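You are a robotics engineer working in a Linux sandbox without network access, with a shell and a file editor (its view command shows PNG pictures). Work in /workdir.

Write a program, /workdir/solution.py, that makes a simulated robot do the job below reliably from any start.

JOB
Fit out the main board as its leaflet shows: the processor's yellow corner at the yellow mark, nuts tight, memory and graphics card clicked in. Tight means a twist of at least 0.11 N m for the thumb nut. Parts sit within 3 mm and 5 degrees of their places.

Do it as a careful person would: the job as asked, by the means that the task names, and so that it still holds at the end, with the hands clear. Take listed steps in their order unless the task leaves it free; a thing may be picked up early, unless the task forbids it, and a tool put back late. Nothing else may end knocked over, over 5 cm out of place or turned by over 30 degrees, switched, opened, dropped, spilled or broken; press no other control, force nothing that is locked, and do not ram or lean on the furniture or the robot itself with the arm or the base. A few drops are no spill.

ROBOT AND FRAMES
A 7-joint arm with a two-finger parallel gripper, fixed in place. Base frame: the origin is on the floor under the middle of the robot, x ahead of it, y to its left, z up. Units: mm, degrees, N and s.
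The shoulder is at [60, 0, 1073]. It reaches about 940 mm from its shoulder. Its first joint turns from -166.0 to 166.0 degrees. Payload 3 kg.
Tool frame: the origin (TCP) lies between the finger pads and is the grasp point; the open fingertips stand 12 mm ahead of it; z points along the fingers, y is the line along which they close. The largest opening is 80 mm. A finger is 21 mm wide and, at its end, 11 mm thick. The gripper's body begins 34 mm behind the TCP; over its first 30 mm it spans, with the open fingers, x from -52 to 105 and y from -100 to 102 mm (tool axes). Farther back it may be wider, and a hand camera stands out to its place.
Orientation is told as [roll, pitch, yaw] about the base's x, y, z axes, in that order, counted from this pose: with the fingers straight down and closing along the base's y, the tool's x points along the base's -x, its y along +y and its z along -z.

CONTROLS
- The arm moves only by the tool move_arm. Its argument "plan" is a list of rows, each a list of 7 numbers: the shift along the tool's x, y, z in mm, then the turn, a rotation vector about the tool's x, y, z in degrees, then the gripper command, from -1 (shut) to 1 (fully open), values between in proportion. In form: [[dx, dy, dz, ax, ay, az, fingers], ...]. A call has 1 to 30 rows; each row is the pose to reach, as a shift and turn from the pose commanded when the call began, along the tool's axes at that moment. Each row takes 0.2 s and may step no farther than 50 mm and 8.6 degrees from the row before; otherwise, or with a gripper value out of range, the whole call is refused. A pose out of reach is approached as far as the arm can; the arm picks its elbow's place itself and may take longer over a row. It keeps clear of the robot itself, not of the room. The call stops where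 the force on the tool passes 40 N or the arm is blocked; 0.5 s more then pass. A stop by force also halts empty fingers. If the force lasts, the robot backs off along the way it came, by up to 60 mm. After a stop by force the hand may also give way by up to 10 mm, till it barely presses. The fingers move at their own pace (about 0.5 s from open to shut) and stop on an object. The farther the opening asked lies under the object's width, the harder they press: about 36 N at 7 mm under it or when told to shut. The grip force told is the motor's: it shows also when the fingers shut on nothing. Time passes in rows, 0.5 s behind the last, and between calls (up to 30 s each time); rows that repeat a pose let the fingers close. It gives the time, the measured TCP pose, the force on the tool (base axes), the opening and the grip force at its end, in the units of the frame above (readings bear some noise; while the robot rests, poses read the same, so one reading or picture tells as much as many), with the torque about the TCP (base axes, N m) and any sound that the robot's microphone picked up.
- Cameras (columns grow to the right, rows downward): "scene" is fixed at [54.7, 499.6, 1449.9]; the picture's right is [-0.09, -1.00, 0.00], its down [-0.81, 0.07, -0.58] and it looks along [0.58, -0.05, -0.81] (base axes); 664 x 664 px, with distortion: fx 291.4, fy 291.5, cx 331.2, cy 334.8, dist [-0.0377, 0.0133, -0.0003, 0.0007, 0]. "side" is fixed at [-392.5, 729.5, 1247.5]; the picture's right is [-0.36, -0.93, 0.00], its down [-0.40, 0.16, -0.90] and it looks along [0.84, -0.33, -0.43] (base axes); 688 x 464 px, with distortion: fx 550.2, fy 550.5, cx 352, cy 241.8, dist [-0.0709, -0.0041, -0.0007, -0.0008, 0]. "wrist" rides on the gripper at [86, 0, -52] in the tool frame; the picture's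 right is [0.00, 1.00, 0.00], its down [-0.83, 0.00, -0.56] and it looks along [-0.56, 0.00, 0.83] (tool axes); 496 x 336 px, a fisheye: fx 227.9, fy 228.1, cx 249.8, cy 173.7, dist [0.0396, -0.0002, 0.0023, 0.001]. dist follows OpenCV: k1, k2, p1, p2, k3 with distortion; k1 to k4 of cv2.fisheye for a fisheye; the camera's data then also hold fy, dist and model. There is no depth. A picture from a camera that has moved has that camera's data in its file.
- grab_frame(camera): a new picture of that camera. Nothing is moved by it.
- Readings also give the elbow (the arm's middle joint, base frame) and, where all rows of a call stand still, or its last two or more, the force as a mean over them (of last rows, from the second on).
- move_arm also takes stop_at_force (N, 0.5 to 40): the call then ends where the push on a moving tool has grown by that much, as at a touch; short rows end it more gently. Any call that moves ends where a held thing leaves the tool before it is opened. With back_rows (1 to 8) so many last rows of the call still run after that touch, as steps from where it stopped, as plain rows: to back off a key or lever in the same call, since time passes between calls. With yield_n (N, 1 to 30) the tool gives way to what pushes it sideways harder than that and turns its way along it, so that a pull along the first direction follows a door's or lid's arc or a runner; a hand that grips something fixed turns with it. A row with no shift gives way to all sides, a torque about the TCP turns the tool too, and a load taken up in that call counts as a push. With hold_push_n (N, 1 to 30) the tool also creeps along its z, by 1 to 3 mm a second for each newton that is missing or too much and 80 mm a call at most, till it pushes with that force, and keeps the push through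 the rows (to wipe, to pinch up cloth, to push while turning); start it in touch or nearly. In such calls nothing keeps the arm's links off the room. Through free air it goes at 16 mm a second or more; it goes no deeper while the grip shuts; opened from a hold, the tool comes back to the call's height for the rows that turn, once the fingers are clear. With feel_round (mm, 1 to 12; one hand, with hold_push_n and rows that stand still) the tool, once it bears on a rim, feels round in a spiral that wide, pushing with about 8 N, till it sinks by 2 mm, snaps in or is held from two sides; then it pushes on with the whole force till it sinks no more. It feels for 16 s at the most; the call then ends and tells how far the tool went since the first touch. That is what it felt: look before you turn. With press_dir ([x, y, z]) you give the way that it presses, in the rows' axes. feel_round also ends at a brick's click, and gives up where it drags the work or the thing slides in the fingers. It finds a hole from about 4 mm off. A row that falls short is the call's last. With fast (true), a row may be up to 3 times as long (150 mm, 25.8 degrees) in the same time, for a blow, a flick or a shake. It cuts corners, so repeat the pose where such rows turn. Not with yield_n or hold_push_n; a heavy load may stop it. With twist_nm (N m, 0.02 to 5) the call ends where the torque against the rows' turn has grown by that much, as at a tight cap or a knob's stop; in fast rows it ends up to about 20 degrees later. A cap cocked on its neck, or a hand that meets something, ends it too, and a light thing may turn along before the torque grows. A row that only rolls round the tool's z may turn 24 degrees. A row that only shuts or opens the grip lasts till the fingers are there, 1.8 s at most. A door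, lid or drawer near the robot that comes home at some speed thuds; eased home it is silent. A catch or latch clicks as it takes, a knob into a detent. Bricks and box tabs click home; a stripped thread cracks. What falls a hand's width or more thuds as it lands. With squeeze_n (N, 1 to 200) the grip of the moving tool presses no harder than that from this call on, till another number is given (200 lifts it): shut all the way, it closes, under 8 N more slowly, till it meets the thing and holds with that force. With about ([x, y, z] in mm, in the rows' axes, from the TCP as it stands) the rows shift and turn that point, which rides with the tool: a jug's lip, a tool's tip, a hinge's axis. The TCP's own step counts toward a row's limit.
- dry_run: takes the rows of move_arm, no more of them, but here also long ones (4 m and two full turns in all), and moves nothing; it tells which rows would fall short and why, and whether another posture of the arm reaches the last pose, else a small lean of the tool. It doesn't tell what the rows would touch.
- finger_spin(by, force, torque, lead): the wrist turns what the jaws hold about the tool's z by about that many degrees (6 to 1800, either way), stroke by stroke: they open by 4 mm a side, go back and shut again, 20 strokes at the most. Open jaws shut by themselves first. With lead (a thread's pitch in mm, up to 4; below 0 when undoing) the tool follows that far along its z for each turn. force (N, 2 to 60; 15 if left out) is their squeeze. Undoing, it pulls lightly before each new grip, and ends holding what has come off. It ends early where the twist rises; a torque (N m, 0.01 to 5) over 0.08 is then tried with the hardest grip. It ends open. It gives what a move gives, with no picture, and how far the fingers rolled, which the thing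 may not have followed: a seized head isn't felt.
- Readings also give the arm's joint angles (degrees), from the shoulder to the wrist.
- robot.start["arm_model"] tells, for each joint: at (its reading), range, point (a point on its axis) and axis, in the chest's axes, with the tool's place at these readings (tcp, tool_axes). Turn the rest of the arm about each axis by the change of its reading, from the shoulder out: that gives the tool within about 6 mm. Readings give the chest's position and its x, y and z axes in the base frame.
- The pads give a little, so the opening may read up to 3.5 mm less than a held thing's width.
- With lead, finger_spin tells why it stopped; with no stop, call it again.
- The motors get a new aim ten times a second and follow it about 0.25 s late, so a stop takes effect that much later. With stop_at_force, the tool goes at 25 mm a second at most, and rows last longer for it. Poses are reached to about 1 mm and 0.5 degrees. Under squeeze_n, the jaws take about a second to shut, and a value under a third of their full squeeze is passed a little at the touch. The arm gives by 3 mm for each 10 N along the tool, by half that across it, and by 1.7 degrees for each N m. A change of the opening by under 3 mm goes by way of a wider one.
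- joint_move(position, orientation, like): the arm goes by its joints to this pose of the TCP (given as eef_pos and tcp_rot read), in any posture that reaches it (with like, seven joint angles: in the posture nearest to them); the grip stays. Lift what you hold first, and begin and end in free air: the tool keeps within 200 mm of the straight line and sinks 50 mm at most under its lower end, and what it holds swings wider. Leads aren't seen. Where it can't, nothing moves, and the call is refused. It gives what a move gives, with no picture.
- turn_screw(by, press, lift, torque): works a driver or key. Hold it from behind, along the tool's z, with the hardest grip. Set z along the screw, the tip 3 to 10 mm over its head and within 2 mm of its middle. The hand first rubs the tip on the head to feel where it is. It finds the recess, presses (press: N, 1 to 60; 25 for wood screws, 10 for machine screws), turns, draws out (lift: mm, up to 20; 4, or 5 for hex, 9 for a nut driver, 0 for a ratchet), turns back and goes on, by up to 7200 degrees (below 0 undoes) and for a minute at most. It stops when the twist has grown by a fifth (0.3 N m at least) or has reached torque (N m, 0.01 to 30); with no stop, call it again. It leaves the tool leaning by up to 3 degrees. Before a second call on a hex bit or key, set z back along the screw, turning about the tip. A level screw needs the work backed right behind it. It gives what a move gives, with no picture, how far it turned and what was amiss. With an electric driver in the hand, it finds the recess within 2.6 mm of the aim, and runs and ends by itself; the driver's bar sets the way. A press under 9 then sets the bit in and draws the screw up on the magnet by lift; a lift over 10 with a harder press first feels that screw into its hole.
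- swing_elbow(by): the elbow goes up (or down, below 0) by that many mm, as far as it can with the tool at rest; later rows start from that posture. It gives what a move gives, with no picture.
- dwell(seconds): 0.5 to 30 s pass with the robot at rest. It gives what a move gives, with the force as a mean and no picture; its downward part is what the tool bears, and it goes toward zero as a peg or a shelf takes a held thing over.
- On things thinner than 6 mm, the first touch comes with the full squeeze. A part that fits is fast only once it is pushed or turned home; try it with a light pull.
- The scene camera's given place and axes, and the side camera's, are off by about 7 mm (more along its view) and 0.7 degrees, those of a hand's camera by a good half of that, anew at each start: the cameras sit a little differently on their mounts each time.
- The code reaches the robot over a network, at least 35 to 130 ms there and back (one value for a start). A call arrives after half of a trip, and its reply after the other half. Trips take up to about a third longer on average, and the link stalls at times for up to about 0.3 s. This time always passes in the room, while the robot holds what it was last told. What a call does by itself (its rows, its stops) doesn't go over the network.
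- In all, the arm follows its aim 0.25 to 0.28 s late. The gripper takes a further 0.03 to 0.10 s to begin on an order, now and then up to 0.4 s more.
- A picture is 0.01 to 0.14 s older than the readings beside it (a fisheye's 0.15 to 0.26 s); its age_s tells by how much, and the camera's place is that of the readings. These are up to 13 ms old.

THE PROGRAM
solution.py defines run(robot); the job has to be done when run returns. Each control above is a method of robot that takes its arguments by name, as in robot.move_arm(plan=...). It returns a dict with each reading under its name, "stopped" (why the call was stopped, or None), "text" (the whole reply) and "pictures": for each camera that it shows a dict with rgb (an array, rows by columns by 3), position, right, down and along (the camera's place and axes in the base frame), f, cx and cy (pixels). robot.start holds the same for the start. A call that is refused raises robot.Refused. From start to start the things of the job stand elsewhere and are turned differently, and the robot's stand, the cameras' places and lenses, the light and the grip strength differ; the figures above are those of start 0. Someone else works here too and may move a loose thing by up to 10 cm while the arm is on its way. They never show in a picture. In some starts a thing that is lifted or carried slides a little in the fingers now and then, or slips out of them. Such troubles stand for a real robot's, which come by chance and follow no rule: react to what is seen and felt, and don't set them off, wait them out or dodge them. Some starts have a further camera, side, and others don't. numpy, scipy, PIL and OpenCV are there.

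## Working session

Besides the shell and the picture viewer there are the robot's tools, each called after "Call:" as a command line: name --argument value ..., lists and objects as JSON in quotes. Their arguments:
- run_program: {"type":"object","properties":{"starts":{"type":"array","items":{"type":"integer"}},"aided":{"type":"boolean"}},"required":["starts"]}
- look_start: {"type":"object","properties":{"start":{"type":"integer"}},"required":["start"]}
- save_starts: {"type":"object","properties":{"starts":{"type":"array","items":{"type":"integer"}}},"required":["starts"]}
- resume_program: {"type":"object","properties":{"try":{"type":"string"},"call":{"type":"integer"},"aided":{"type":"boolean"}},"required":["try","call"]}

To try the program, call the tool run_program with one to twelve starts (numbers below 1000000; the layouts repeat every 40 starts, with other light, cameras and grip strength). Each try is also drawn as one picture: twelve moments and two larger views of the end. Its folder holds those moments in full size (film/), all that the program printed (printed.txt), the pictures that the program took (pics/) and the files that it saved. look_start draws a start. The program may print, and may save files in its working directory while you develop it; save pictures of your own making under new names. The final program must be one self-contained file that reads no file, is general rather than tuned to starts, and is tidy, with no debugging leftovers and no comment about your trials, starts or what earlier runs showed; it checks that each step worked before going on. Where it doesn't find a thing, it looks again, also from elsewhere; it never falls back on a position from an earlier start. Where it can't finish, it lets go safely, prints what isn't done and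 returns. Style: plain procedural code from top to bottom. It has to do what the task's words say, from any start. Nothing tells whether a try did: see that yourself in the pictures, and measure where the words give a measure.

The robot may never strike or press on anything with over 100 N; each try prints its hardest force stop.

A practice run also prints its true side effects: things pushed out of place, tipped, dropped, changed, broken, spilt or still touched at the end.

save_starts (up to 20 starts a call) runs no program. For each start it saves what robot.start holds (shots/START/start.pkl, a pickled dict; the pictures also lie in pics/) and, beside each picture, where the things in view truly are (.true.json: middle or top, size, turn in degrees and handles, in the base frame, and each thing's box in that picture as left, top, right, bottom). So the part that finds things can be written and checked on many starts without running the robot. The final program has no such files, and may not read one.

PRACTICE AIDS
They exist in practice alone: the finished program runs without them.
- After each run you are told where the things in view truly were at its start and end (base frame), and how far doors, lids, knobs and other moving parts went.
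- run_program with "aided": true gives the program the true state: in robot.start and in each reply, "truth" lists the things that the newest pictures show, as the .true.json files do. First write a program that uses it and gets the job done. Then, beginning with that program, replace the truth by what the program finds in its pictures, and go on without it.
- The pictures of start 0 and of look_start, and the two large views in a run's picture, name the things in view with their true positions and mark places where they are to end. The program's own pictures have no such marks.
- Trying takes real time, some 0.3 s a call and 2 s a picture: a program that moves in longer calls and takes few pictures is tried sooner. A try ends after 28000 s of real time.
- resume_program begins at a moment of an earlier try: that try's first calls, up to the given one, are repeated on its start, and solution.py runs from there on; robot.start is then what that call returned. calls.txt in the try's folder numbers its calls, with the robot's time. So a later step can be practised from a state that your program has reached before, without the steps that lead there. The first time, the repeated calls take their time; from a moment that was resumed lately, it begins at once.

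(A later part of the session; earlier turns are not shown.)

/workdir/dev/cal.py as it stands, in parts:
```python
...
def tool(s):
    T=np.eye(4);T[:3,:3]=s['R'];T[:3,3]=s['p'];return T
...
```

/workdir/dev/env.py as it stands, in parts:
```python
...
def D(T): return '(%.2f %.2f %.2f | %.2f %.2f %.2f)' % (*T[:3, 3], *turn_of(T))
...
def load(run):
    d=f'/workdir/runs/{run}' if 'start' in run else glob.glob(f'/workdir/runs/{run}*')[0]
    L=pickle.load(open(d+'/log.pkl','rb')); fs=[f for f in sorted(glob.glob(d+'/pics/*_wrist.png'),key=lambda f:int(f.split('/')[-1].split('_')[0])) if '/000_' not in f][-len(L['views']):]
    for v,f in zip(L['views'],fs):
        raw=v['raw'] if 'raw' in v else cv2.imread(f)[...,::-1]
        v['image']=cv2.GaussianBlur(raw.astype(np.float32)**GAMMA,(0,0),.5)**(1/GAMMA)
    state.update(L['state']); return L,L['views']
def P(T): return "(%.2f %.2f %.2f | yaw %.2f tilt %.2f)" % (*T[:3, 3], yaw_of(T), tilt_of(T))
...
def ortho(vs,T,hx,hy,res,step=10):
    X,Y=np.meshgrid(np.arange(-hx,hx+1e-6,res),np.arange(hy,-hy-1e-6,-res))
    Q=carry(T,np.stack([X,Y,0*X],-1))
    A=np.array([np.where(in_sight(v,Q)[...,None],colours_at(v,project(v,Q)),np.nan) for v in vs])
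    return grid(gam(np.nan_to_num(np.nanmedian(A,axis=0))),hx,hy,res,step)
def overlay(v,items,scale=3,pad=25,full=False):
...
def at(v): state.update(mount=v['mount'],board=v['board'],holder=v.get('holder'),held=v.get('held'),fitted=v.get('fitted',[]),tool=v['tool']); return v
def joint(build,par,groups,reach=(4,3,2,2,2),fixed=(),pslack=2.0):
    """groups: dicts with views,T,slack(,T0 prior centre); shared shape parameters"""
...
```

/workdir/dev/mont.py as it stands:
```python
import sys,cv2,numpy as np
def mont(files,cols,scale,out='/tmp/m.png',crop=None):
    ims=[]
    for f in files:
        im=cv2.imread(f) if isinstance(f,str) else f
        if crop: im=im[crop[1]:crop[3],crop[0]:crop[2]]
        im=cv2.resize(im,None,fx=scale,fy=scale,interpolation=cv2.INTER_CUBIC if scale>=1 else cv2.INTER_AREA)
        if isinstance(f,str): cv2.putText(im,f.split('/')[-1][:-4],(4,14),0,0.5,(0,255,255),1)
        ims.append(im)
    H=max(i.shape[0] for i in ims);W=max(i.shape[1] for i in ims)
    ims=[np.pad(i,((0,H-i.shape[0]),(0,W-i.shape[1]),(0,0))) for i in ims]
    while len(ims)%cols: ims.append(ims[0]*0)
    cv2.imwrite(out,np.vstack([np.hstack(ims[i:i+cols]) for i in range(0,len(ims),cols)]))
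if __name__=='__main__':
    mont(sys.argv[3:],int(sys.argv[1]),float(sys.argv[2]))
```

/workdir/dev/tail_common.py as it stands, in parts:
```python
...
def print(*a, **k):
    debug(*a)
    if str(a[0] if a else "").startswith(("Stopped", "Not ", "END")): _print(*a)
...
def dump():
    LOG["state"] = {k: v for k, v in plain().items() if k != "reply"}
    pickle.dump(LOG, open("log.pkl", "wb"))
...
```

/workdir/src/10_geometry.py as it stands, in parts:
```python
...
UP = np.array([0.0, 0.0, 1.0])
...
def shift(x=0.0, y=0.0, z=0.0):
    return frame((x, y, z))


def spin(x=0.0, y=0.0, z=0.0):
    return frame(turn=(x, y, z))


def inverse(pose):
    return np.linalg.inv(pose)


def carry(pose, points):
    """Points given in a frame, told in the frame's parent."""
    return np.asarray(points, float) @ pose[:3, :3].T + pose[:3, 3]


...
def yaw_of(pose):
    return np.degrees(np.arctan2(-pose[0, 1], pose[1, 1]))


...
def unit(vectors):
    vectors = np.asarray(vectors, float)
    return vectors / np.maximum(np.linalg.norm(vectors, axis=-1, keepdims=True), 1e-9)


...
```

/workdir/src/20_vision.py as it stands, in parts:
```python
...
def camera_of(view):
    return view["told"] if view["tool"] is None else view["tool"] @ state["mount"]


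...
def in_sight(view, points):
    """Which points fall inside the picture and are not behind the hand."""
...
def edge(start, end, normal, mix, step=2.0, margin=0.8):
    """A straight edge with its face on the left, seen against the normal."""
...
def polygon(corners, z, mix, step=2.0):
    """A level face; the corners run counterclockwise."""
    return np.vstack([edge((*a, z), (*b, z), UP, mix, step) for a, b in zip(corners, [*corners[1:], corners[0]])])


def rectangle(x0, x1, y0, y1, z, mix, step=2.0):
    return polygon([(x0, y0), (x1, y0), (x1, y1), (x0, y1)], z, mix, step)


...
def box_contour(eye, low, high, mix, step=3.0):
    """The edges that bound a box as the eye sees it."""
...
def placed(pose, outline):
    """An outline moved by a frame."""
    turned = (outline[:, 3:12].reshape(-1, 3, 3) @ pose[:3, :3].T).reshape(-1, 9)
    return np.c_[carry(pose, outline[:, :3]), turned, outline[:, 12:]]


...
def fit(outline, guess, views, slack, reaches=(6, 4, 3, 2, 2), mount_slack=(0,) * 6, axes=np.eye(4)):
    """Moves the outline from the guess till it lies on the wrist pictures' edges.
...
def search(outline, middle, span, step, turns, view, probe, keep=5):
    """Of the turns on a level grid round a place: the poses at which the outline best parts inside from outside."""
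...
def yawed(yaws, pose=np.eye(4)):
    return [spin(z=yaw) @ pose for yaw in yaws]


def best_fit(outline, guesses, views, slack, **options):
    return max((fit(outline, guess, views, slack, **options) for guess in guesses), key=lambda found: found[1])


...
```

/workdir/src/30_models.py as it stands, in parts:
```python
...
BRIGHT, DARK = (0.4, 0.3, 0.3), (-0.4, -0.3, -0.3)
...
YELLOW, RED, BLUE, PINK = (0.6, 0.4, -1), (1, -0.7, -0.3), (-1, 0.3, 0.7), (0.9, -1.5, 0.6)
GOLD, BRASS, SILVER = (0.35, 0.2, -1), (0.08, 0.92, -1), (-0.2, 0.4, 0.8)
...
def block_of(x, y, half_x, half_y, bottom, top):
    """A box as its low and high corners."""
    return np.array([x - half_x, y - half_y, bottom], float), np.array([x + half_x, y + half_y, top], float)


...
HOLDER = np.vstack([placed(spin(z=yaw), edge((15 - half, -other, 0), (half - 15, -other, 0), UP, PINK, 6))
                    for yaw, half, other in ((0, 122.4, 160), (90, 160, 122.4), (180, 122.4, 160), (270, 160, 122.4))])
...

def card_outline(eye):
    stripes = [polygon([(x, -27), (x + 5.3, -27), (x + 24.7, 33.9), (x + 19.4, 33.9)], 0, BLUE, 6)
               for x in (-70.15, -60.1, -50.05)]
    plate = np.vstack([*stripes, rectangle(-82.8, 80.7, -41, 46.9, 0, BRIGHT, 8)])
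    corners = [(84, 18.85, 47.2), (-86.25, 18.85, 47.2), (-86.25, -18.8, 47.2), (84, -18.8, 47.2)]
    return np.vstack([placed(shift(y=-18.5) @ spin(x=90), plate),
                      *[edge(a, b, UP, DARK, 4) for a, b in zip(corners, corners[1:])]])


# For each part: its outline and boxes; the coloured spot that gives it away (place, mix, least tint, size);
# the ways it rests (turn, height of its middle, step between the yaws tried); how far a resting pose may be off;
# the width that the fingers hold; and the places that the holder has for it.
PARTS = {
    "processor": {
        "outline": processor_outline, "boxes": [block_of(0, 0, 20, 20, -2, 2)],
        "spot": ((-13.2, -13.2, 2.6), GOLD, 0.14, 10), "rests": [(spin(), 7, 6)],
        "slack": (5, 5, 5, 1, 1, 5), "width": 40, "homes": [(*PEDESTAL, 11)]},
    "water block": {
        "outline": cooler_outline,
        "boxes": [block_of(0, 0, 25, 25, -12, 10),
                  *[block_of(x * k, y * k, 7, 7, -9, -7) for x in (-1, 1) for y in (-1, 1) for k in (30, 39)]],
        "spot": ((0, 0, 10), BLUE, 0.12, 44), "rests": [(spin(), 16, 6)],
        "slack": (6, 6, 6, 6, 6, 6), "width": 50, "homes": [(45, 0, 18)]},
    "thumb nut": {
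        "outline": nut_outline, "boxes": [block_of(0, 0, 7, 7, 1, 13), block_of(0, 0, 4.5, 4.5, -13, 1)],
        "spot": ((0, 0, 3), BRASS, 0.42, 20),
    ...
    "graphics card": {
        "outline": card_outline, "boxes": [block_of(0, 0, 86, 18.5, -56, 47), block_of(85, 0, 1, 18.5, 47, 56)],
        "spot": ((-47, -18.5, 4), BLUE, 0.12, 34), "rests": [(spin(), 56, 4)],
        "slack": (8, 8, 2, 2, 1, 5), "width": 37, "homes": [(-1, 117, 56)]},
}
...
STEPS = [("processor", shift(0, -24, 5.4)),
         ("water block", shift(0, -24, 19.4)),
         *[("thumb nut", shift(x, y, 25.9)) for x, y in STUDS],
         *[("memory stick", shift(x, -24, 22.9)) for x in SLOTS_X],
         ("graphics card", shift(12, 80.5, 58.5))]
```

```bash
cd /workdir && python - <<'E'
s=open('src/30_models.py').read()
a=s.index('def card_outline(eye):'); b=s.index('# For each part: its outline and boxes')
s=s[:a]+'''def card_outline(eye):
    stripes = [polygon([(x, -30), (x + 5.5, -30), (x + 24.6 + 0.95, 33.1), (x + 19.1 + 0.95, 33.1)], 0, BLUE, 7)
               for x in (-71.3, -61.35, -51.4)]
    plate = np.vstack([*stripes, rectangle(-84.15, 79.9, -43, 45.95, 0, BRIGHT, 10)])
    rows = [placed(shift(y=-18.4) @ spin(x=90), plate)]
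    for x, top, left, right in ((-66.3, 5.1, -5.2, 1.7), (-59.6, 5.1, 1.7, -2), (-47.1, 5.7, 2.8, -3.5),
                                (-37.85, 5.7, 3.1, -4.5), (-18.6, 5.7, 3.1, 2.5)):  # the stems of the maker's name
        corners = [(x + 1.1, right, 50.05), (x + 1.1, top, 50.05), (x - 1.1, top, 50.05), (x - 1.1, left, 50.05)]
        rows += [edge(a, b, UP, BRIGHT, 2, 0.4) for a, b in zip(corners, corners[1:])]
        rows.append(edge((x - 1.1, -5.2, 50.05), (x + 1.1, -5.2, 50.05), UP, BRIGHT))
    corners = [(80, 15.35, 46.8), (-84.1, 15.35, 46.8), (-84.1, -15.35, 46.8), (80, -15.35, 46.8)]
    rim = np.vstack([edge(a, b, UP, DARK, step) for a, b, step in zip(corners, corners[1:], (6.5, 4, 6.5))])
    rim[:, 9:12] = unit(eye - rim[:, :3])
    rim[:, 6:9] = unit(np.cross(rim[:, 9:12], rim[:, 3:6]))
    rim[:, :3] -= 3 * rim[:, 6:9]  # the cover's edges are rounded
    rows.append(rim[rim[:, 8] < 0.05])
    if eye[0] > 75:  # the bracket's top
        corners = [(84.7, 18.2, 56.7), (83.25, 18.2, 56.7), (83.25, -18.2, 56.7), (84.7, -18.2, 56.7)]
        rows += [edge(a, b, UP, BRIGHT, 2.5, 0.4) for a, b in zip(corners, corners[1:])]
    if eye[0] > 88:  # its ports
        rows += [placed(shift(84.55) @ spin(y=90), rectangle(z, z + 16, -12.55, -6.3, 0, DARK, 4)) for z in (-32.5, -7.9)]
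    return np.vstack(rows)


'''+s[b:]
s=s.replace("(x + 24.6 + 0.95, 33.1), (x + 19.1 + 0.95, 33.1)","(x + 25.55, 33.1), (x + 20.05, 33.1)")
s=s.replace('[block_of(0, 0, 86, 18.5, -56, 47), block_of(85, 0, 1, 18.5, 47, 56)]','[block_of(-1, 0, 86, 18.5, -56, 50), block_of(84, 0, 1, 18.5, 50, 57)]')
s=s.replace('shift(12, 80.5, 58.5)','shift(12, 80, 58.5)').replace('"homes": [(-1, 117, 56)]','"homes": [(3, 117.8, 56.4)]')
open('src/30_models.py','w').write(s)
E
cat > /tmp/a.py <<'E'
exec(open('/workdir/dev/env.py').read())
import pickle
out=pickle.load(open('/tmp/cards.pkl','rb')); ims=[]
for r,c in out.items():
    at(c['views'][1]); T,s=fit(card_outline,c['T'],c['views'],(8,8,2,2,1,5),(8,5,3,2,2))
    g=c['gripped']@inverse(c['T'])@T
    print(r,'%.2f'%s,'z %.2f'%T[2,3], 'gripped',D(inverse(g)))
    for v in c['inhand'][:3]:
        at(v); tool=v['tool']
        slid=[tool@shift(0,0,z)@g for z in (0,2,4,6,8,10)]
        res=[fit(card_outline,q,[v],(1,.7,2,.7,2,.7),(4,3,2,2),axes=tool) for q in slid]
        p,s=max(res,key=lambda x:x[1])
        print('    #%d'%v['n'],D(inverse(tool)@p@inverse(g)),'%.2f'%s,np.round([x[1] for x in res],2),'off seat',D(inverse(v['board']@STEPS[-1][1])@p))
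    if r in('020_start35','020_start7','020_start16','020_start8'): ims.append(overlay(v,[(card_outline,p)],2,full=True))
mont(ims,2,.9)
E
python /tmp/a.py
```

```text
020_start35 0.86 z 804.91 gripped (7.30 0.27 35.02 | 179.73 0.71 -0.20)
    #77 (0.11 -0.35 -0.61 | -0.17 0.15 -0.09) 0.67 [0.67 0.65 0.63 0.52 0.08 0.04] off seat (2.76 2.74 45.33 | -0.00 -0.28 -0.22)
    #78 (0.01 -0.42 1.50 | -0.27 0.79 -0.08) 0.70 [0.67 0.7  0.67 0.2  0.15 0.13] off seat (4.26 1.23 12.57 | 0.41 -0.71 0.31)
    #79 (-0.06 -0.34 1.51 | -0.14 0.69 -0.08) 0.69 [0.68 0.69 0.67 0.2  0.15 0.04] off seat (4.94 0.75 16.23 | 0.32 1.28 -0.27)
020_start7 0.89 z 805.83 gripped (-8.43 -0.28 35.69 | 0.55 -179.57 0.31)
    #72 (-0.15 0.01 0.16 | 0.02 0.09 -0.03) 0.81 [0.81 0.81 0.18 0.1  0.18 0.11] off seat (0.69 2.09 43.53 | 0.37 -0.04 -0.25)
    #73 (-0.19 -0.00 0.18 | 0.02 0.07 -0.08) 0.84 [0.84 0.83 0.16 0.09 0.19 0.11] off seat (0.35 0.02 14.64 | 0.08 -0.25 -0.05)
    #74 (-0.14 0.03 0.18 | -0.02 0.16 -0.13) 0.81 [0.81 0.81 0.14 0.1  0.19 0.11] off seat (1.32 0.14 16.58 | 0.72 -0.47 -0.52)
020_start3 0.88 z 804.33 gripped (6.91 -0.40 34.31 | 179.80 0.43 0.09)
    #71 (0.09 0.08 -0.29 | 0.05 -0.17 -0.20) 0.78 [0.78 0.77 0.38 0.29 0.25 0.17] off seat (1.05 0.51 45.28 | 0.14 0.13 -0.03)
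    #72 (0.06 0.04 -0.09 | 0.09 -0.11 -0.18) 0.78 [0.76 0.78 0.55 0.28 0.24 0.17] off seat (0.56 0.61 14.86 | 0.29 -0.03 0.27)
020_start8 0.84 z 805.58 gripped (7.07 0.33 35.56 | 179.78 0.13 0.23)
    #73 (0.08 -0.25 1.03 | -0.12 0.47 -0.02) 0.77 [0.76 0.77 0.49 0.28 0.21 0.12] off seat (0.31 1.12 43.99 | 0.10 -0.53 -0.17)
    #74 (0.08 -0.26 1.16 | -0.15 0.53 -0.04) 0.74 [0.73 0.74 0.73 0.45 0.14 0.13] off seat (4.58 0.38 15.63 | -0.03 0.01 -0.21)
    #75 (-0.30 0.06 -0.07 | -0.12 1.13 0.38) 0.29 [0.29 0.19 0.23 0.18 0.11 0.15] off seat (-9.12 -68.06 82.58 | 11.78 -12.17 85.93)
020_start16 0.87 z 806.17 gripped (7.57 -0.23 34.71 | 179.60 0.35 -0.34)
    #84 (-0.25 -0.08 6.80 | -0.23 1.62 -0.07) 0.81 [0.2  0.49 0.79 0.81 0.8  0.8 ] off seat (3.41 1.04 35.74 | 0.08 -2.14 -0.22)
    #85 (-0.34 -0.25 7.44 | -0.32 1.79 0.05) 0.82 [0.41 0.49 0.75 0.78 0.81 0.82] off seat (5.14 0.44 14.97 | 0.09 -0.81 -0.29)
    #86 (0.05 0.23 7.05 | 0.04 -0.01 0.18) 0.23 [0.2  0.13 0.19 0.23 0.23 0.16] off seat (-0.16 -81.21 79.06 | -2.95 -13.73 -26.90)
020_start42 0.86 z 805.47 gripped (-8.33 -0.20 35.35 | 0.26 -179.76 -0.03)
    #87 (-0.59 0.28 -0.06 | 0.07 -0.18 -0.01) 0.79 [0.79 0.25 0.17 0.22 0.1  0.05] off seat (1.38 1.55 44.37 | 0.32 -0.62 -0.22)
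    #88 (-0.36 0.26 -0.09 | 0.16 -0.03 -0.15) 0.78 [0.78 0.24 0.14 0.18 0.1  0.05] off seat (0.62 0.65 14.78 | 0.32 0.13 0.27)
020_start5 0.82 z 805.15 gripped (7.88 -0.55 36.34 | -179.30 -0.02 0.41)
    #81 (0.06 0.52 1.11 | 0.50 0.10 0.09) 0.71 [0.68 0.71 0.69 0.49 0.26 0.23] off seat (0.52 -0.25 41.00 | 0.01 -0.46 -0.51)
    #82 (0.05 0.63 0.95 | 0.56 0.04 0.01) 0.70 [0.7  0.7  0.67 0.5  0.29 0.2 ] off seat (0.72 0.89 16.26 | -0.53 0.91 -1.07)
020_start6 0.89 z 805.35 gripped (6.96 0.24 35.00 | 179.65 0.76 -0.32)
    #104 (0.33 -0.04 1.40 | 0.15 0.67 -0.27) 0.67 [0.65 0.67 0.62 0.13 0.12 0.08] off seat (2.21 0.11 42.51 | 0.60 -0.47 -0.16)
    #105 (0.42 -0.05 -0.50 | -0.02 0.00 -0.36) 0.65 [0.65 0.64 0.64 0.09 0.14 0.11] off seat (-1.70 0.65 17.35 | 0.02 1.50 0.32)
019_start13 0.91 z 805.55 gripped (7.49 0.08 35.00 | 179.93 0.14 0.03)
    #90 (-0.08 -0.05 -0.07 | -0.04 0.18 -0.04) 0.82 [0.82 0.53 0.18 0.1  0.1  0.03] off seat (3.09 0.85 42.98 | 0.23 -0.16 -0.17)
    #91 (-0.23 0.01 -0.32 | -0.04 -0.12 -0.07) 0.72 [0.72 0.46 0.14 0.08 0.08 0.03] off seat (0.60 1.05 14.98 | 0.23 0.14 -0.24)
019_start15 0.83 z 805.84 gripped (-8.99 0.00 34.00 | 0.16 -179.99 0.83)
    #77 (-0.34 0.29 -0.28 | 0.21 0.17 -0.05) 0.82 [0.82 0.23 0.18 0.19 0.08 0.13] off seat (1.43 0.79 46.55 | 0.12 0.16 -0.03)
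    #78 (-0.44 0.27 -0.26 | 0.16 0.15 0.02) 0.82 [0.82 0.24 0.18 0.15 0.06 0.13] off seat (0.49 0.52 14.28 | 0.36 0.55 0.17)
019_start36 0.92 z 804.96 gripped (-9.60 -0.60 35.47 | 0.11 -179.84 0.69)
    #74 (0.65 -0.53 -0.11 | -0.35 -0.01 0.01) 0.71 [0.71 0.7  0.16 0.19 0.12 0.03] off seat (-0.27 0.41 45.40 | 0.39 -0.18 -0.44)
    #75 (0.57 -0.45 -0.12 | -0.35 -0.07 -0.04) 0.73 [0.73 0.72 0.19 0.21 0.14 0.03] off seat (0.79 0.53 15.07 | 0.60 0.07 -0.30)
    #76 (0.55 -0.46 -0.14 | -0.36 -0.09 -0.01) 0.73 [0.73 0.73 0.18 0.22 0.15 0.03] off seat (1.35 0.86 14.13 | 0.30 -0.15 -0.15)
```

```bash
cd /workdir && awk '/===== graphics/{p=1} p' runs/020_start7/log.txt | sed -e 's/ M \[[^]]*\]//' | cut -c1-150 | head -48; echo; grep -h 'heard snap' -A1 runs/0{19,20}*/log.txt | grep -v heard\ snap\ t | cut -c1-90 | awk '{print $1,$4,$14,$15}' | sort | uniq -c | sort -k2 | head -50 | tr '\n' ';'
```

```text
===== graphics card
  #69 t=1380
holder (451.16 592.86 748.99 | yaw -41.09 tilt 0.00) 0.68
drag holder [-29.53 -33.96   0.  ] 30 19
dragged t 1404.0 F [1.99, 2.72, -0.03] w 29.9 23.1 |  
  #70 t=1410
see graphics card (501.18 647.08 806.85 | yaw -41.39 tilt 0.91) [0.77]
grasp graphics card 4 (-8.00 0.00 36.00 | 0.00 180.00 0.00) tool (494.94 651.85 842.88 | yaw -41.39 tilt 0.91)
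  #71 t=1415
see graphics card (501.28 647.44 805.20 | yaw -41.35 tilt 0.37) [0.73]
shut t 1424.5 F [0.3, -0.14, -0.35] w 37.2 23.2 |  
  #72 t=1431
slid? 0.55 0.63
held (0.05 0.16 -0.02 | 0.04 -0.00 -0.01) 0.55
board (0.08 0.13 -0.00 | 0.00 0.00 -0.05) 0.79
  #73 t=1443
slid? 0.53 0.65
held (-0.22 0.49 1.44 | 0.28 0.19 0.02) 0.65
board (0.06 -0.18 0.00 | 0.00 0.00 0.03) 0.78
aim (-0.69 -0.12 12.68 | -0.43 0.16 0.15)
  #74 t=1446
held (-0.01 0.08 0.03 | 0.03 -0.00 -0.06) 0.65
board (-0.01 0.16 0.01 | 0.00 0.00 -0.03) 0.77
aim (0.41 -0.29 14.59 | 0.14 -0.15 -0.25)
down (0.41 -0.16 4.60 | 0.14 -0.25 -0.25) t 1448.8 F [-0.2, 0.2, -2.1] w 36.7 23.4 | stopped in row 11: the force on the tool changed by as much  
press (-0.78 -0.08 3.97 | 0.04 -0.75 -0.45) t 1451.0 F [-1.6, 0.66, 8.6] w 36.7 23.0 |  
press (-3.82 0.73 2.35 | 0.14 -0.55 -0.35) t 1453.1 F [-3.0, 3.64, 15.9] w 37.2 23.2 |  
press (-4.95 1.40 1.00 | 0.04 -0.25 -0.25) t 1455.3 F [-4.24, 5.01, 23.1] w 37.2 23.2 |  
TROUBLE the graphics card did not click in
 t 1456.5 F [-1.85, 5.31, 6.53] w 36.9 23.0 |  
  #75 t=1462
board (0.20 0.04 -0.00 | 0.00 0.00 0.10) 0.81
  #76 t=1466
slid? 0.23 0.48
held (0.59 -0.36 1.50 | -0.14 -0.34 -0.38) 0.48
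board (-0.21 0.25 -0.00 | 0.00 0.00 0.01) 0.81
  #77 t=1478
slid? 0.5 0.52
held (-0.11 -0.01 -0.03 | -0.03 0.03 0.03) 0.5
board (-0.11 0.00 0.00 | 0.00 0.00 -0.05) 0.79
aim (1.29 -0.93 14.09 | 0.11 0.15 0.13)
  #78 t=1481
slid? 0.52 0.62
held (-0.01 -0.04 0.02 | -0.01 0.00 0.04) 0.52
board (0.25 -0.05 -0.00 | 0.00 0.00 0.02) 0.78
aim (-0.32 -0.65 13.39 | -0.38 0.05 -0.44)
  #79 t=1488
slid? 0.47 0.53

     29 --   ;      1 press -0.19 8.43] M;      1 press -0.23 10.66] M;      1 press -0.50 10.46] M;      1 press -0.51 7.98] M;      1 press -0.62 11.83] M;      1 press -0.65 10.55] M;      1 press -0.65 12.12] M;      1 press -0.68 11.83] M;      1 press -0.69 8.82] M;      1 press -0.72 10.77] M;      1 press -0.83 11.8] M;      1 press -0.87 8.58] M;      1 press -0.94 11.98] M;      1 press -0.94 12.11] M;      1 press -0.96 11.55] M;      1 press -0.97 10.63] M;      1 press -1.00 12.14] M;      1 press -1.04 11.76] M;      1 press -1.04 11.87] M;      1 press -1.08 10.4] M;      1 press -1.11 10.59] M;      1 press -1.12 9.12] M;      1 press -1.15 9.61] M;      1 press -1.19 12.13] M;      1 press -1.29 9.88] M;      1 press -1.38 11.93] M;      1 press -1.42 10.21] M;      1 press -1.50 9.66] M;      1 press -2.27 17.05] M;      1 press -2.43 6.27] M;
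```

```bash
cd /workdir && cat > /tmp/a.py <<'E'
exec(open('/workdir/dev/env.py').read())
L,V=load('020_start4'); v=at(V[149])
def face(eye):
    s=np.sign(eye[0])
    return np.vstack([box_contour(eye,(-3.48,-61.1,15.4),(3.48,-42.3,20.5),RED,1.5),placed(shift(3.4*s)@spin(y=90*s),rectangle(*sorted((15.4*-s,-15.5*-s)),-61,61,0,SILVER,5))])
best=[]
for rest in (spin(y=90),spin(y=-90)):
    gs=search(face,np.array([357,648,767.5]),8,2,yawed(range(0,360,3),rest),v,1.5,2)
    best.append(best_fit(face,gs,[V[149],V[135],V[161]],(6,6,6,6,6,6)))
T,s=max(best,key=lambda b:b[1]); print(P(T),s,D(inverse(v['holder'])@T))
sg=np.sign(T[2,0]); F=T@shift(3.4*sg)@spin(y=90*sg)@spin(z=90)
ims=[ortho([V[n]],F,75,28,.1,5) for n in (149,161)]
L,V=load('020_start42'); vs=[v for v in V if 'find_holder' in v['tag']][-1:]; v=at(vs[0])
import pickle; pickle.dump(T,open('/tmp/flat.pkl','wb'))
mont(ims,1,1)
E
python /tmp/a.py
```

```text
(357.88 647.64 769.31 | yaw -44.39 tilt 78.33) 0.561972557523913 (-44.59 -3.35 20.32 | -0.78 78.36 4.66)
```

View /tmp/m.png

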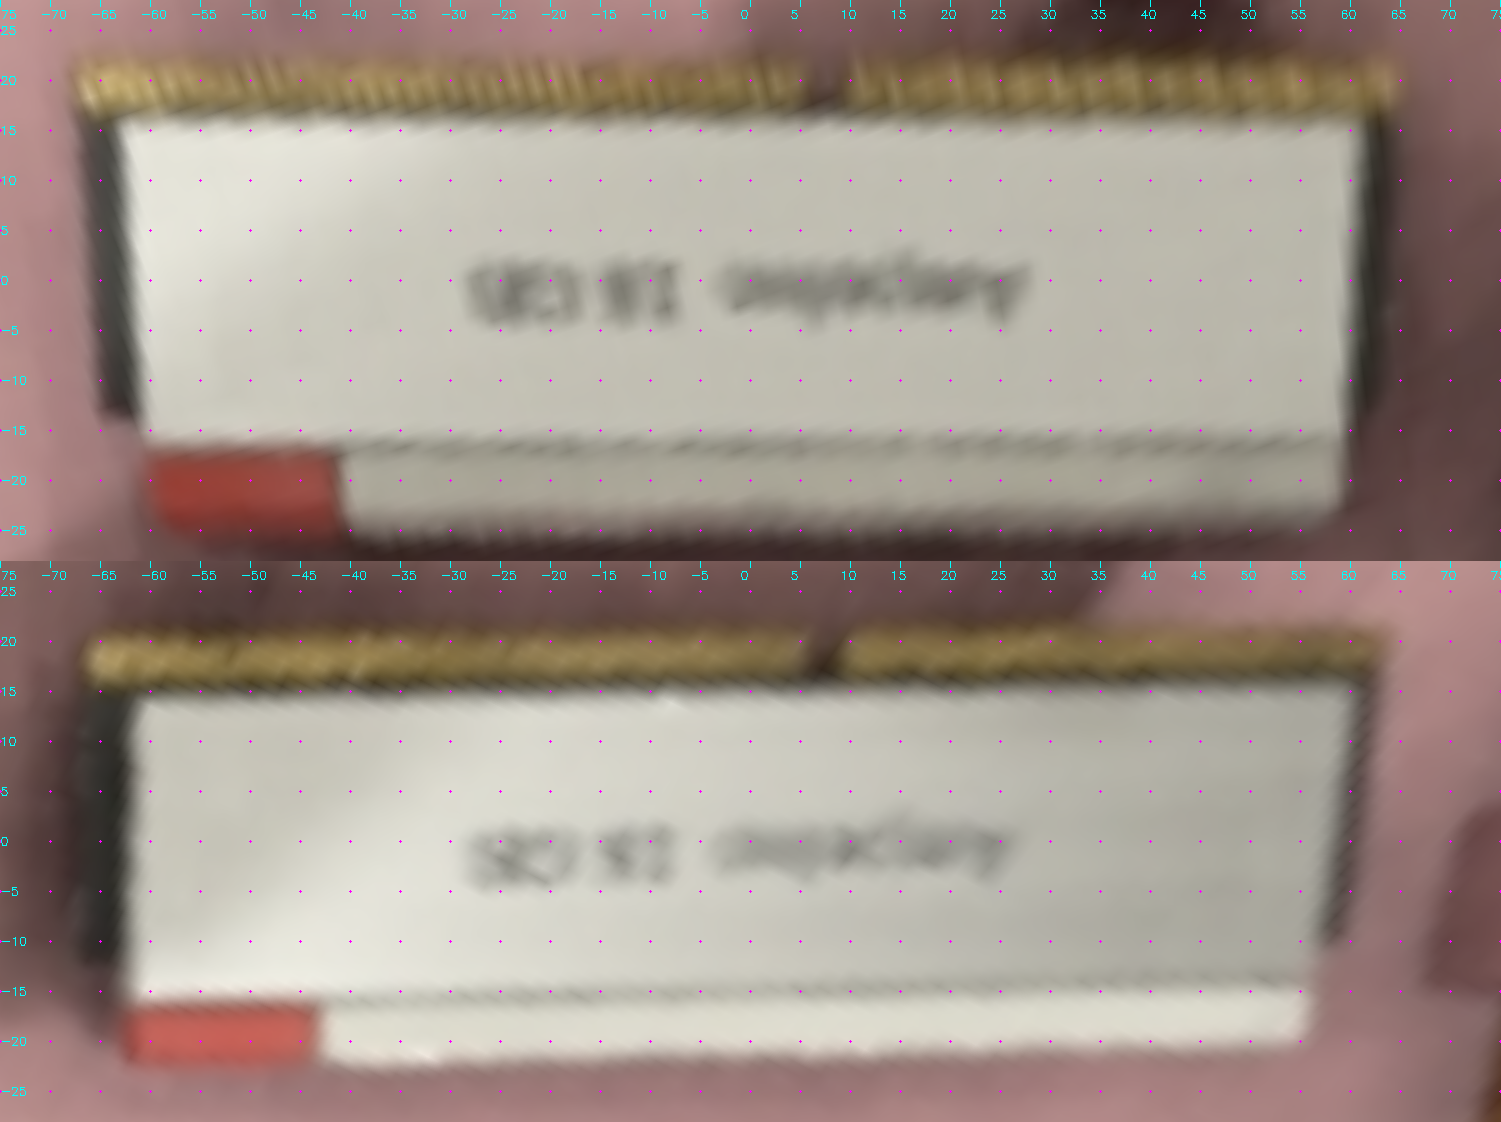

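```bash
cd /workdir && cat > /tmp/a.py <<'E'
exec(open('/workdir/dev/env.py').read())
import pickle
L,V=load('020_start4'); v=at(V[149])
def build(p):
    def face(eye):
        s=np.sign(eye[0])
        body=box_contour(eye,(-3.48,-p['l'],p['b']),(3.48,p['l'],20.5),SILVER,5.3)
        body=body[(body[:,1]>-42)|(body[:,2]<15)]
        strip=placed(shift(.65*s)@spin(y=90*s),rectangle(*sorted((-s*p['g0'],-s*p['g1'])),-p['gl'],p['gl'],0,GOLD,6.5))
        return np.vstack([box_contour(eye,(-3.48,-61.1,15.4),(3.48,-42.3,20.5),RED,2),body,strip[strip[:,2]<-17.5]])
    return face
par=dict(l=61.1,b=-15.4,g0=-20.5,g1=-16.5,gl=66.5)
T=pickle.load(open('/tmp/flat.pkl','rb')); T=shift(*T[:3,3])@spin(z=yaw_of(T))@spin(y=90); T[2,3]=767.5
vs=[V[n] for n in (149,135,161)]
for k in range(2): T,s=fit(build(par),T,vs,(6,6,6,10,10,6),(10,8,6,4,3,2)); print(P(T),s)
par=joint(build,par,[g:=dict(views=vs,T=T,slack=(3,3,3,3,3,3))]); T=g['T']; print(P(T),g['share'],D(inverse(v['holder'])@T))
ims=[overlay(at(x),[(build(par),T)],4,10) for x in vs]
L,V=load('020_start42'); 
hs=[v for v in V if 'find_holder' in v['tag']]; 
v=at(V[92+1]); H=v['holder']
c=[x for x in V if x['held'] and x['held']['kind']=='memory stick'][-1]['n']
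for v in (V[84],V[85]):
    at(v); ims.append(ortho([v],V[85]['holder']@shift(-70,-5,15),45,65,.2,10))
mont(ims,5,.8)
E
python /tmp/a.py
```

```text
(357.19 648.86 768.33 | yaw -43.38 tilt 87.21) 0.5106338953732561
(357.16 648.85 768.48 | yaw -43.34 tilt 86.48) 0.511681529514045
l=60.62(0.13) b=-11.75(0.13) g0=-18.84(0.17) g1=-16.50(1.00) gl=66.41(0.34)
(356.38 649.02 770.12 | yaw -42.69 tilt 86.56) 0.6940618707529184 (-46.61 -3.55 21.13 | -5.16 86.42 3.44)
```

View /tmp/m.png

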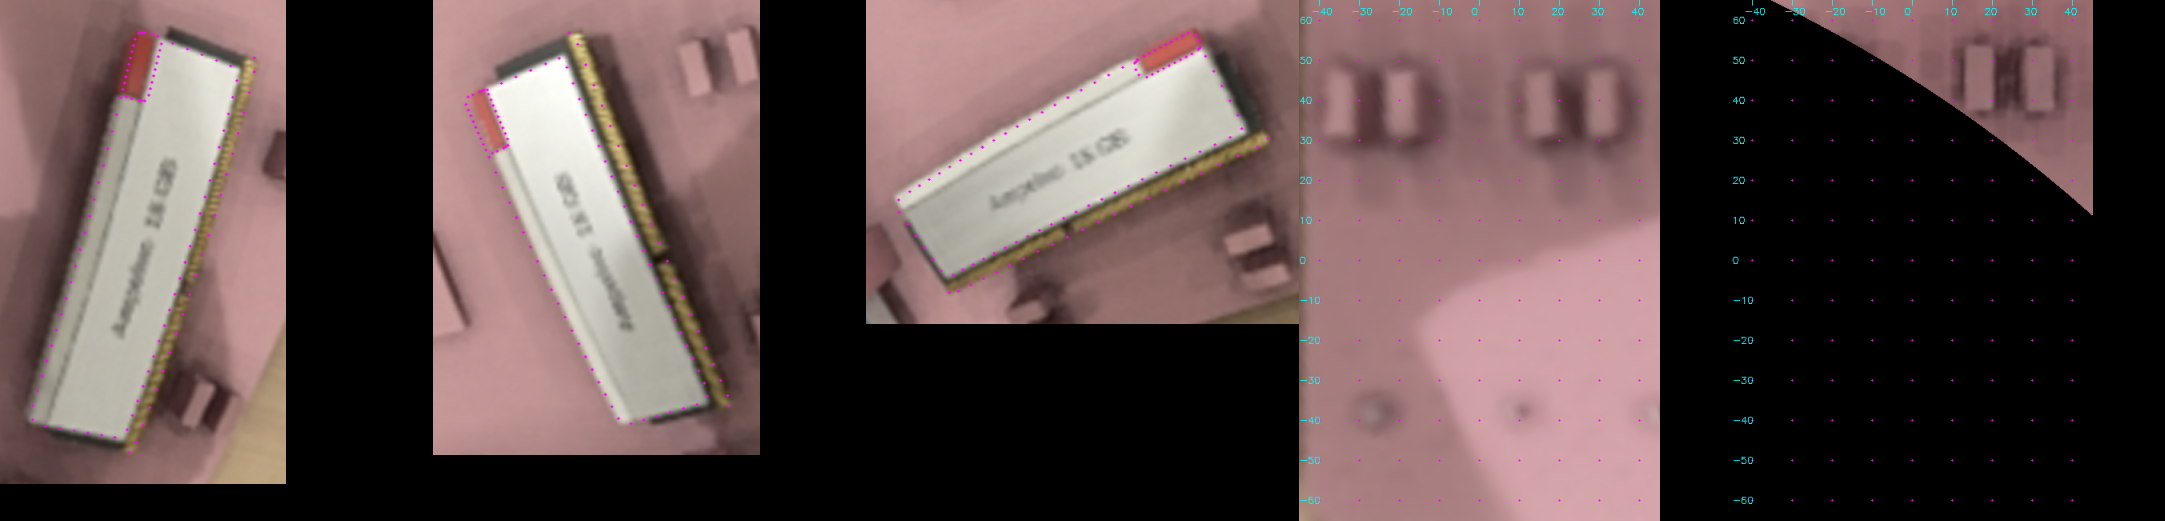

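```bash
cd /workdir && python - <<'E'
import json
for t in json.load(open(__import__('glob').glob('shots/38/**/*scene*.true.json',recursive=True)[0])):
    print({k:v for k,v in t.items() if k!='box'})
E
cat > /tmp/a.py <<'E'
exec(open('/workdir/dev/env.py').read())
import pickle
L,V=load('020_start4'); v=at(V[149])
def build(p):
    def face(eye):
        s=np.sign(eye[0]); F=spin(y=90*s)@spin(z=90*s)   # x along the stick, y toward its top, z out of the face
        l,b,g,gl=p['l'],p['b'],p['g0'],p['gl']
        c=[(-l,12,p['t']),(-l,b,p['t']),(l,b,p['t']),(l,12,p['t'])]
        R=[edge(a,bb,UP,BRIGHT,st) for a,bb,st in zip(c,c[1:],(4.3,7.3,4.3))]
        c=[(-gl,-16.5,.65),(-gl,g,.65),(gl,g,.65),(gl,-16.5,.65)]
        R+=[edge(a,bb,UP,GOLD,st) for a,bb,st in zip(c,c[1:],(2.2,7.3,2.2))]
        bar=box_contour(eye,(-3.48,-42,15.4),(3.48,61.1,p['top']),SILVER,6.3)
        return np.vstack([box_contour(eye,(-3.48,-61.1,15.4),(3.48,-42.3,20.5),RED,2),placed(F,np.vstack(R)),bar[bar[:,2]>17]])
    return face
par=dict(l=61.1,b=-15.4,g0=-20.5,gl=66.5,top=20.5,t=3.4)
print(spin(y=90)@spin(z=90),spin(y=-90)@spin(z=-90))
T=shift(357.3,648.2,767.5)@spin(z=-44.39)@spin(y=90)
vs=[V[n] for n in (149,135,161)]
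for k in range(2): T,s=fit(build(par),T,vs,(6,6,.1,.1,.1,6),(10,8,6,4,3,2)); print(P(T),s)
par=joint(build,par,[g:=dict(views=vs,T=T,slack=(.3,3,3,3,.3,.3))],fixed=('t',)); T=g['T']; print(P(T),g['share'],D(inverse(v['holder'])@T))
ims=[overlay(at(x),[(build(par),T)],4,10) for x in vs]
L,V=load('020_start42'); 
v=at(V[92]); H,s=fit(HOLDER,V[93]['holder'],[v],(3,3,.1,0,0,2))
ims.append(ortho([v],H@shift(-70,-5,15),45,65,.2,10))
mont(ims,4,1)
E
python /tmp/a.py
```

```text
[[ 0. -0.  1.  0.]
 [ 1.  0.  0.  0.]
 [-0.  1.  0.  0.]
 [ 0.  0.  0.  1.]] [[ 0.  0. -1.  0.]
 [-1.  0.  0.  0.]
 [ 0.  1.  0.  0.]
 [ 0.  0.  0.  1.]]
(356.97 648.45 767.50 | yaw -43.43 tilt 90.00) 0.5235188284612462
(356.97 648.45 767.51 | yaw -43.42 tilt 90.00) 0.5237526023607935
l=61.15(0.14) b=-12.49(0.17) g0=-19.04(0.21) gl=66.33(0.32) top=21.58(0.20)
(356.16 649.23 767.57 | yaw -43.29 tilt 90.01) 0.6906356261885324 (-46.92 -3.57 18.58 | -3.91 89.95 3.78)Traceback (most recent call last):
  File "<stdin>", line 3, in <module>
AttributeError: 'str' object has no attribute 'items'
```

View /tmp/m.png

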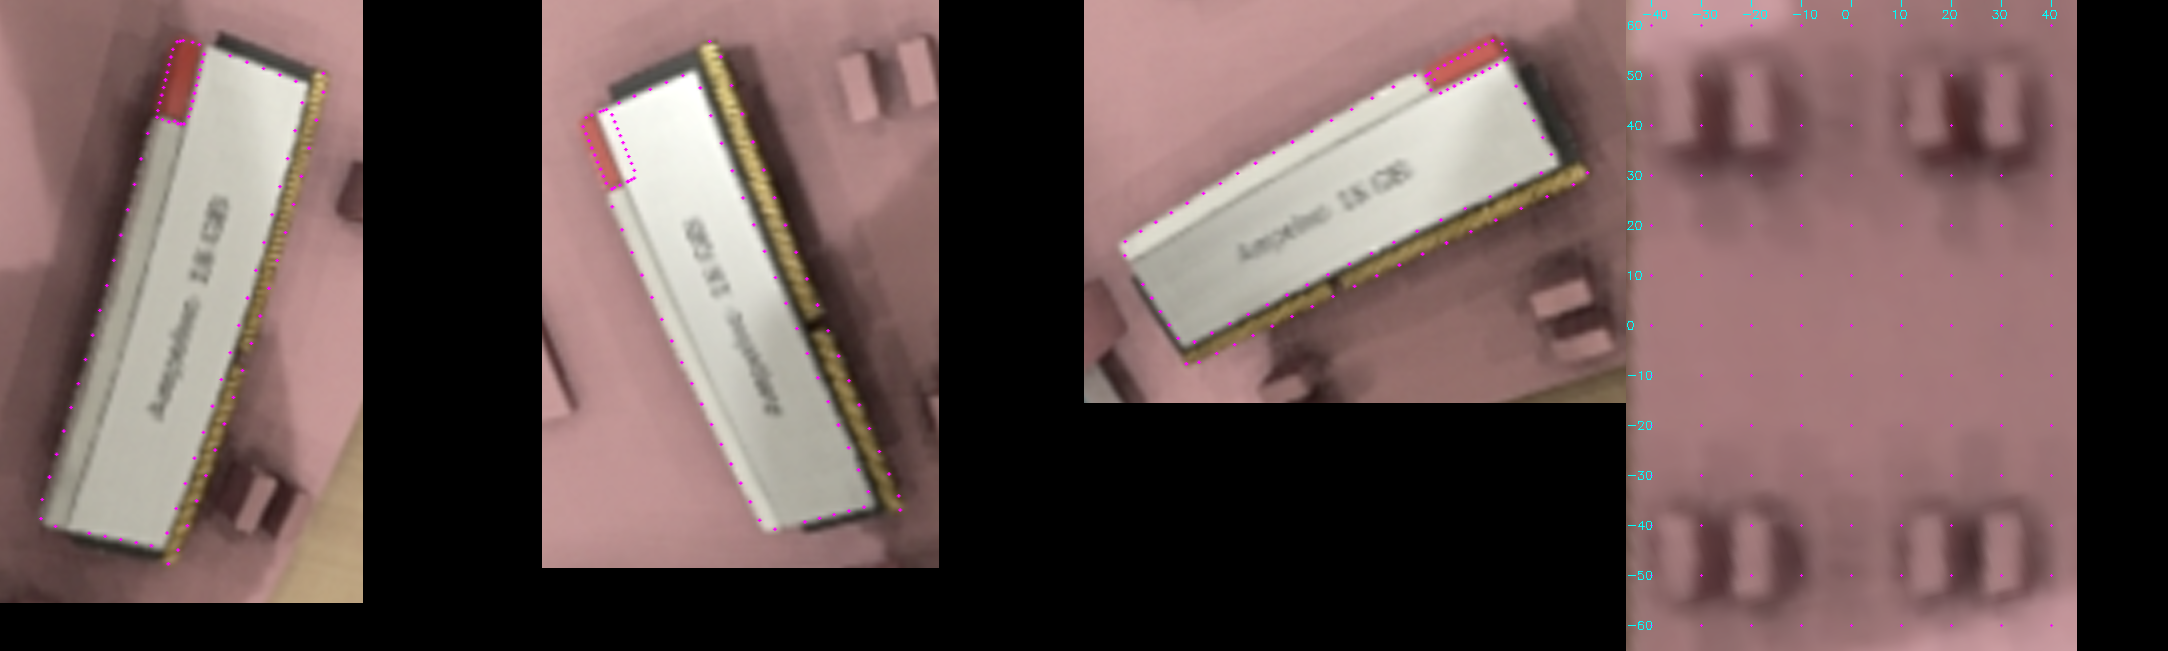

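```bash
cd /workdir && python - <<'E'
import json,glob
d=json.load(open(glob.glob('shots/38/**/*scene*.true.json',recursive=True)[0]))
for t in (d if isinstance(d,list) else [x for v in d.values() if isinstance(v,list) for x in v]):
    if isinstance(t,dict) and any(k in t['name'] for k in ('mem','graph','gpu','holder','board')): print({k:v for k,v in t.items() if k!='box'})
E
cat > /tmp/a.py <<'E'
exec(open('/workdir/dev/env.py').read())
import pickle
L,V=load('020_start4'); v=at(V[149])
def build(p):
    def face(eye):
        s=np.sign(eye[0]); F=spin(y=90*s)@spin(z=90*s)   # x along the stick, y toward its top, z out of the face
        l,b,g,gl=p['l'],p['b'],p['g0'],p['gl']
        c=[(-l,9,p['t']),(-l,b,p['t']),(l,b,p['t']),(l,9,p['t'])]
        R=[edge(a,bb,UP,BRIGHT,st) for a,bb,st in zip(c,c[1:],(4.3,7.3,4.3))]
        c=[(-gl,-16.5,.65),(-gl,g,.65),(gl,g,.65),(gl,-16.5,.65)]
        R+=[edge(a,bb,UP,GOLD,st) for a,bb,st in zip(c,c[1:],(2.2,7.3,2.2))]
        bar=box_contour(eye,(-3.48,-42,15.4),(3.48,61.1,p['top']),SILVER,6.3)
        return np.vstack([box_contour(eye,(-p['cw'],-p['c0'],p['cb']),(p['cw'],-p['c1'],p['ct']),RED,2),placed(F,np.vstack(R)),bar[bar[:,2]>17]])
    return face
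par=dict(l=61.1,b=-14.5,g0=-20.5,gl=66.5,top=20.5,t=3.4,cw=3.48,c0=61.1,c1=42.3,cb=15.4,ct=20.5)
T=shift(357.3,648.2,767.5)@spin(z=-43.3)@spin(y=90)
p=T[:3,3]; ch=[]
for x in sorted(V[70:],key=lambda x:np.linalg.norm(camera_of(x)[:3,3]-p)):
    if in_sight(x,carry(T,[(0,-66,20),(0,66,-20),(0,66,20),(0,-66,-20)])).all() and all(np.linalg.norm(camera_of(x)[:3,3]-camera_of(y)[:3,3])>50 for y in ch) and x['time']>1260: ch.append(x)
vs=ch[:6]; print([x['n'] for x in vs],[carry(inverse(T),camera_of(x)[:3,3]).round() for x in vs])
for x in vs:
    print([ (P(t),round(s,2)) for t,s in [best_fit(build(par),[T@shift(0,0,d) for d in (-3,0,3)],[x],(6,6,.1,.1,.1,6),reaches=(6,4,3,2))]])
par=joint(build,par,[g:=dict(views=vs,T=T,slack=(3,3,3,8,3,3))],fixed=('t','ct'),reach=(8,6,5,4,3,2,2)); T=g['T']; print(P(T),g['share'],D(inverse(v['holder'])@T))
ims=[overlay(at(x),[(build(par),T)],4,10) for x in vs]
mont(ims,3,1)
E
python /tmp/a.py
```

```text
{'name': 'main board', 'centre': [457.0, 367.0, 765.0], 'size': [225.0, 225.0, 50.0], 'yaw': -127.0, 'tilt': 0, 'foot_top_z': [740.0, 790.0]}
{'name': 'memory stick', 'centre': [228.0, 701.0, 769.0], 'size': [7.0, 133.0, 41.0], 'yaw': -48.0, 'tilt': 2, 'foot_top_z': [749.0, 790.0]}
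{'name': 'memory stick', 'centre': [261.0, 664.0, 769.0], 'size': [7.0, 133.0, 41.0], 'yaw': -48.0, 'tilt': 2, 'foot_top_z': [749.0, 790.0]}
{'name': 'graphics card', 'centre': [483.0, 762.0, 758.0], 'size': [172.0, 37.0, 112.0], 'yaw': -56.0, 'tilt': 90, 'foot_top_z': [740.0, 777.0]}
{'name': 'parts holder', 'centre': [297.0, 631.0, 759.0], 'size': [245.0, 320.0, 39.0], 'yaw': -48.0, 'tilt': 0, 'foot_top_z': [740.0, 779.0]}
[112, 149, 95, 93, 70, 76] [array([-123.,  -59.,   94.]), array([-210.,  -16.,  100.]), array([-212.,  -54.,  -96.]), array([-211., -113.,   29.]), array([-208.,  -72.,  104.]), array([-211., -154., -159.])]
[('(356.66 648.50 767.50 | yaw -43.42 tilt 90.00)', 0.68)]
[('(356.80 648.91 767.50 | yaw -44.58 tilt 90.00)', 0.64)]
[('(357.58 648.19 767.50 | yaw -43.50 tilt 90.00)', 0.67)]
[('(357.20 648.16 767.50 | yaw -43.66 tilt 90.00)', 0.65)]
[('(357.24 648.39 767.50 | yaw -44.58 tilt 90.00)', 0.6)]
[('(356.92 648.06 767.50 | yaw -43.29 tilt 90.01)', 0.65)]
l=61.20(0.10) b=-13.22(0.16) g0=-19.82(0.18) gl=66.00(0.40) top=20.56(0.17) cw=3.41(0.22) c0=61.26(0.16) c1=41.50(0.16) cb=14.71(0.22)
(356.81 648.45 767.74 | yaw -43.20 tilt 89.70) 0.7128974019304494 (-45.90 -3.61 18.76 | -3.99 89.63 3.84)
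```

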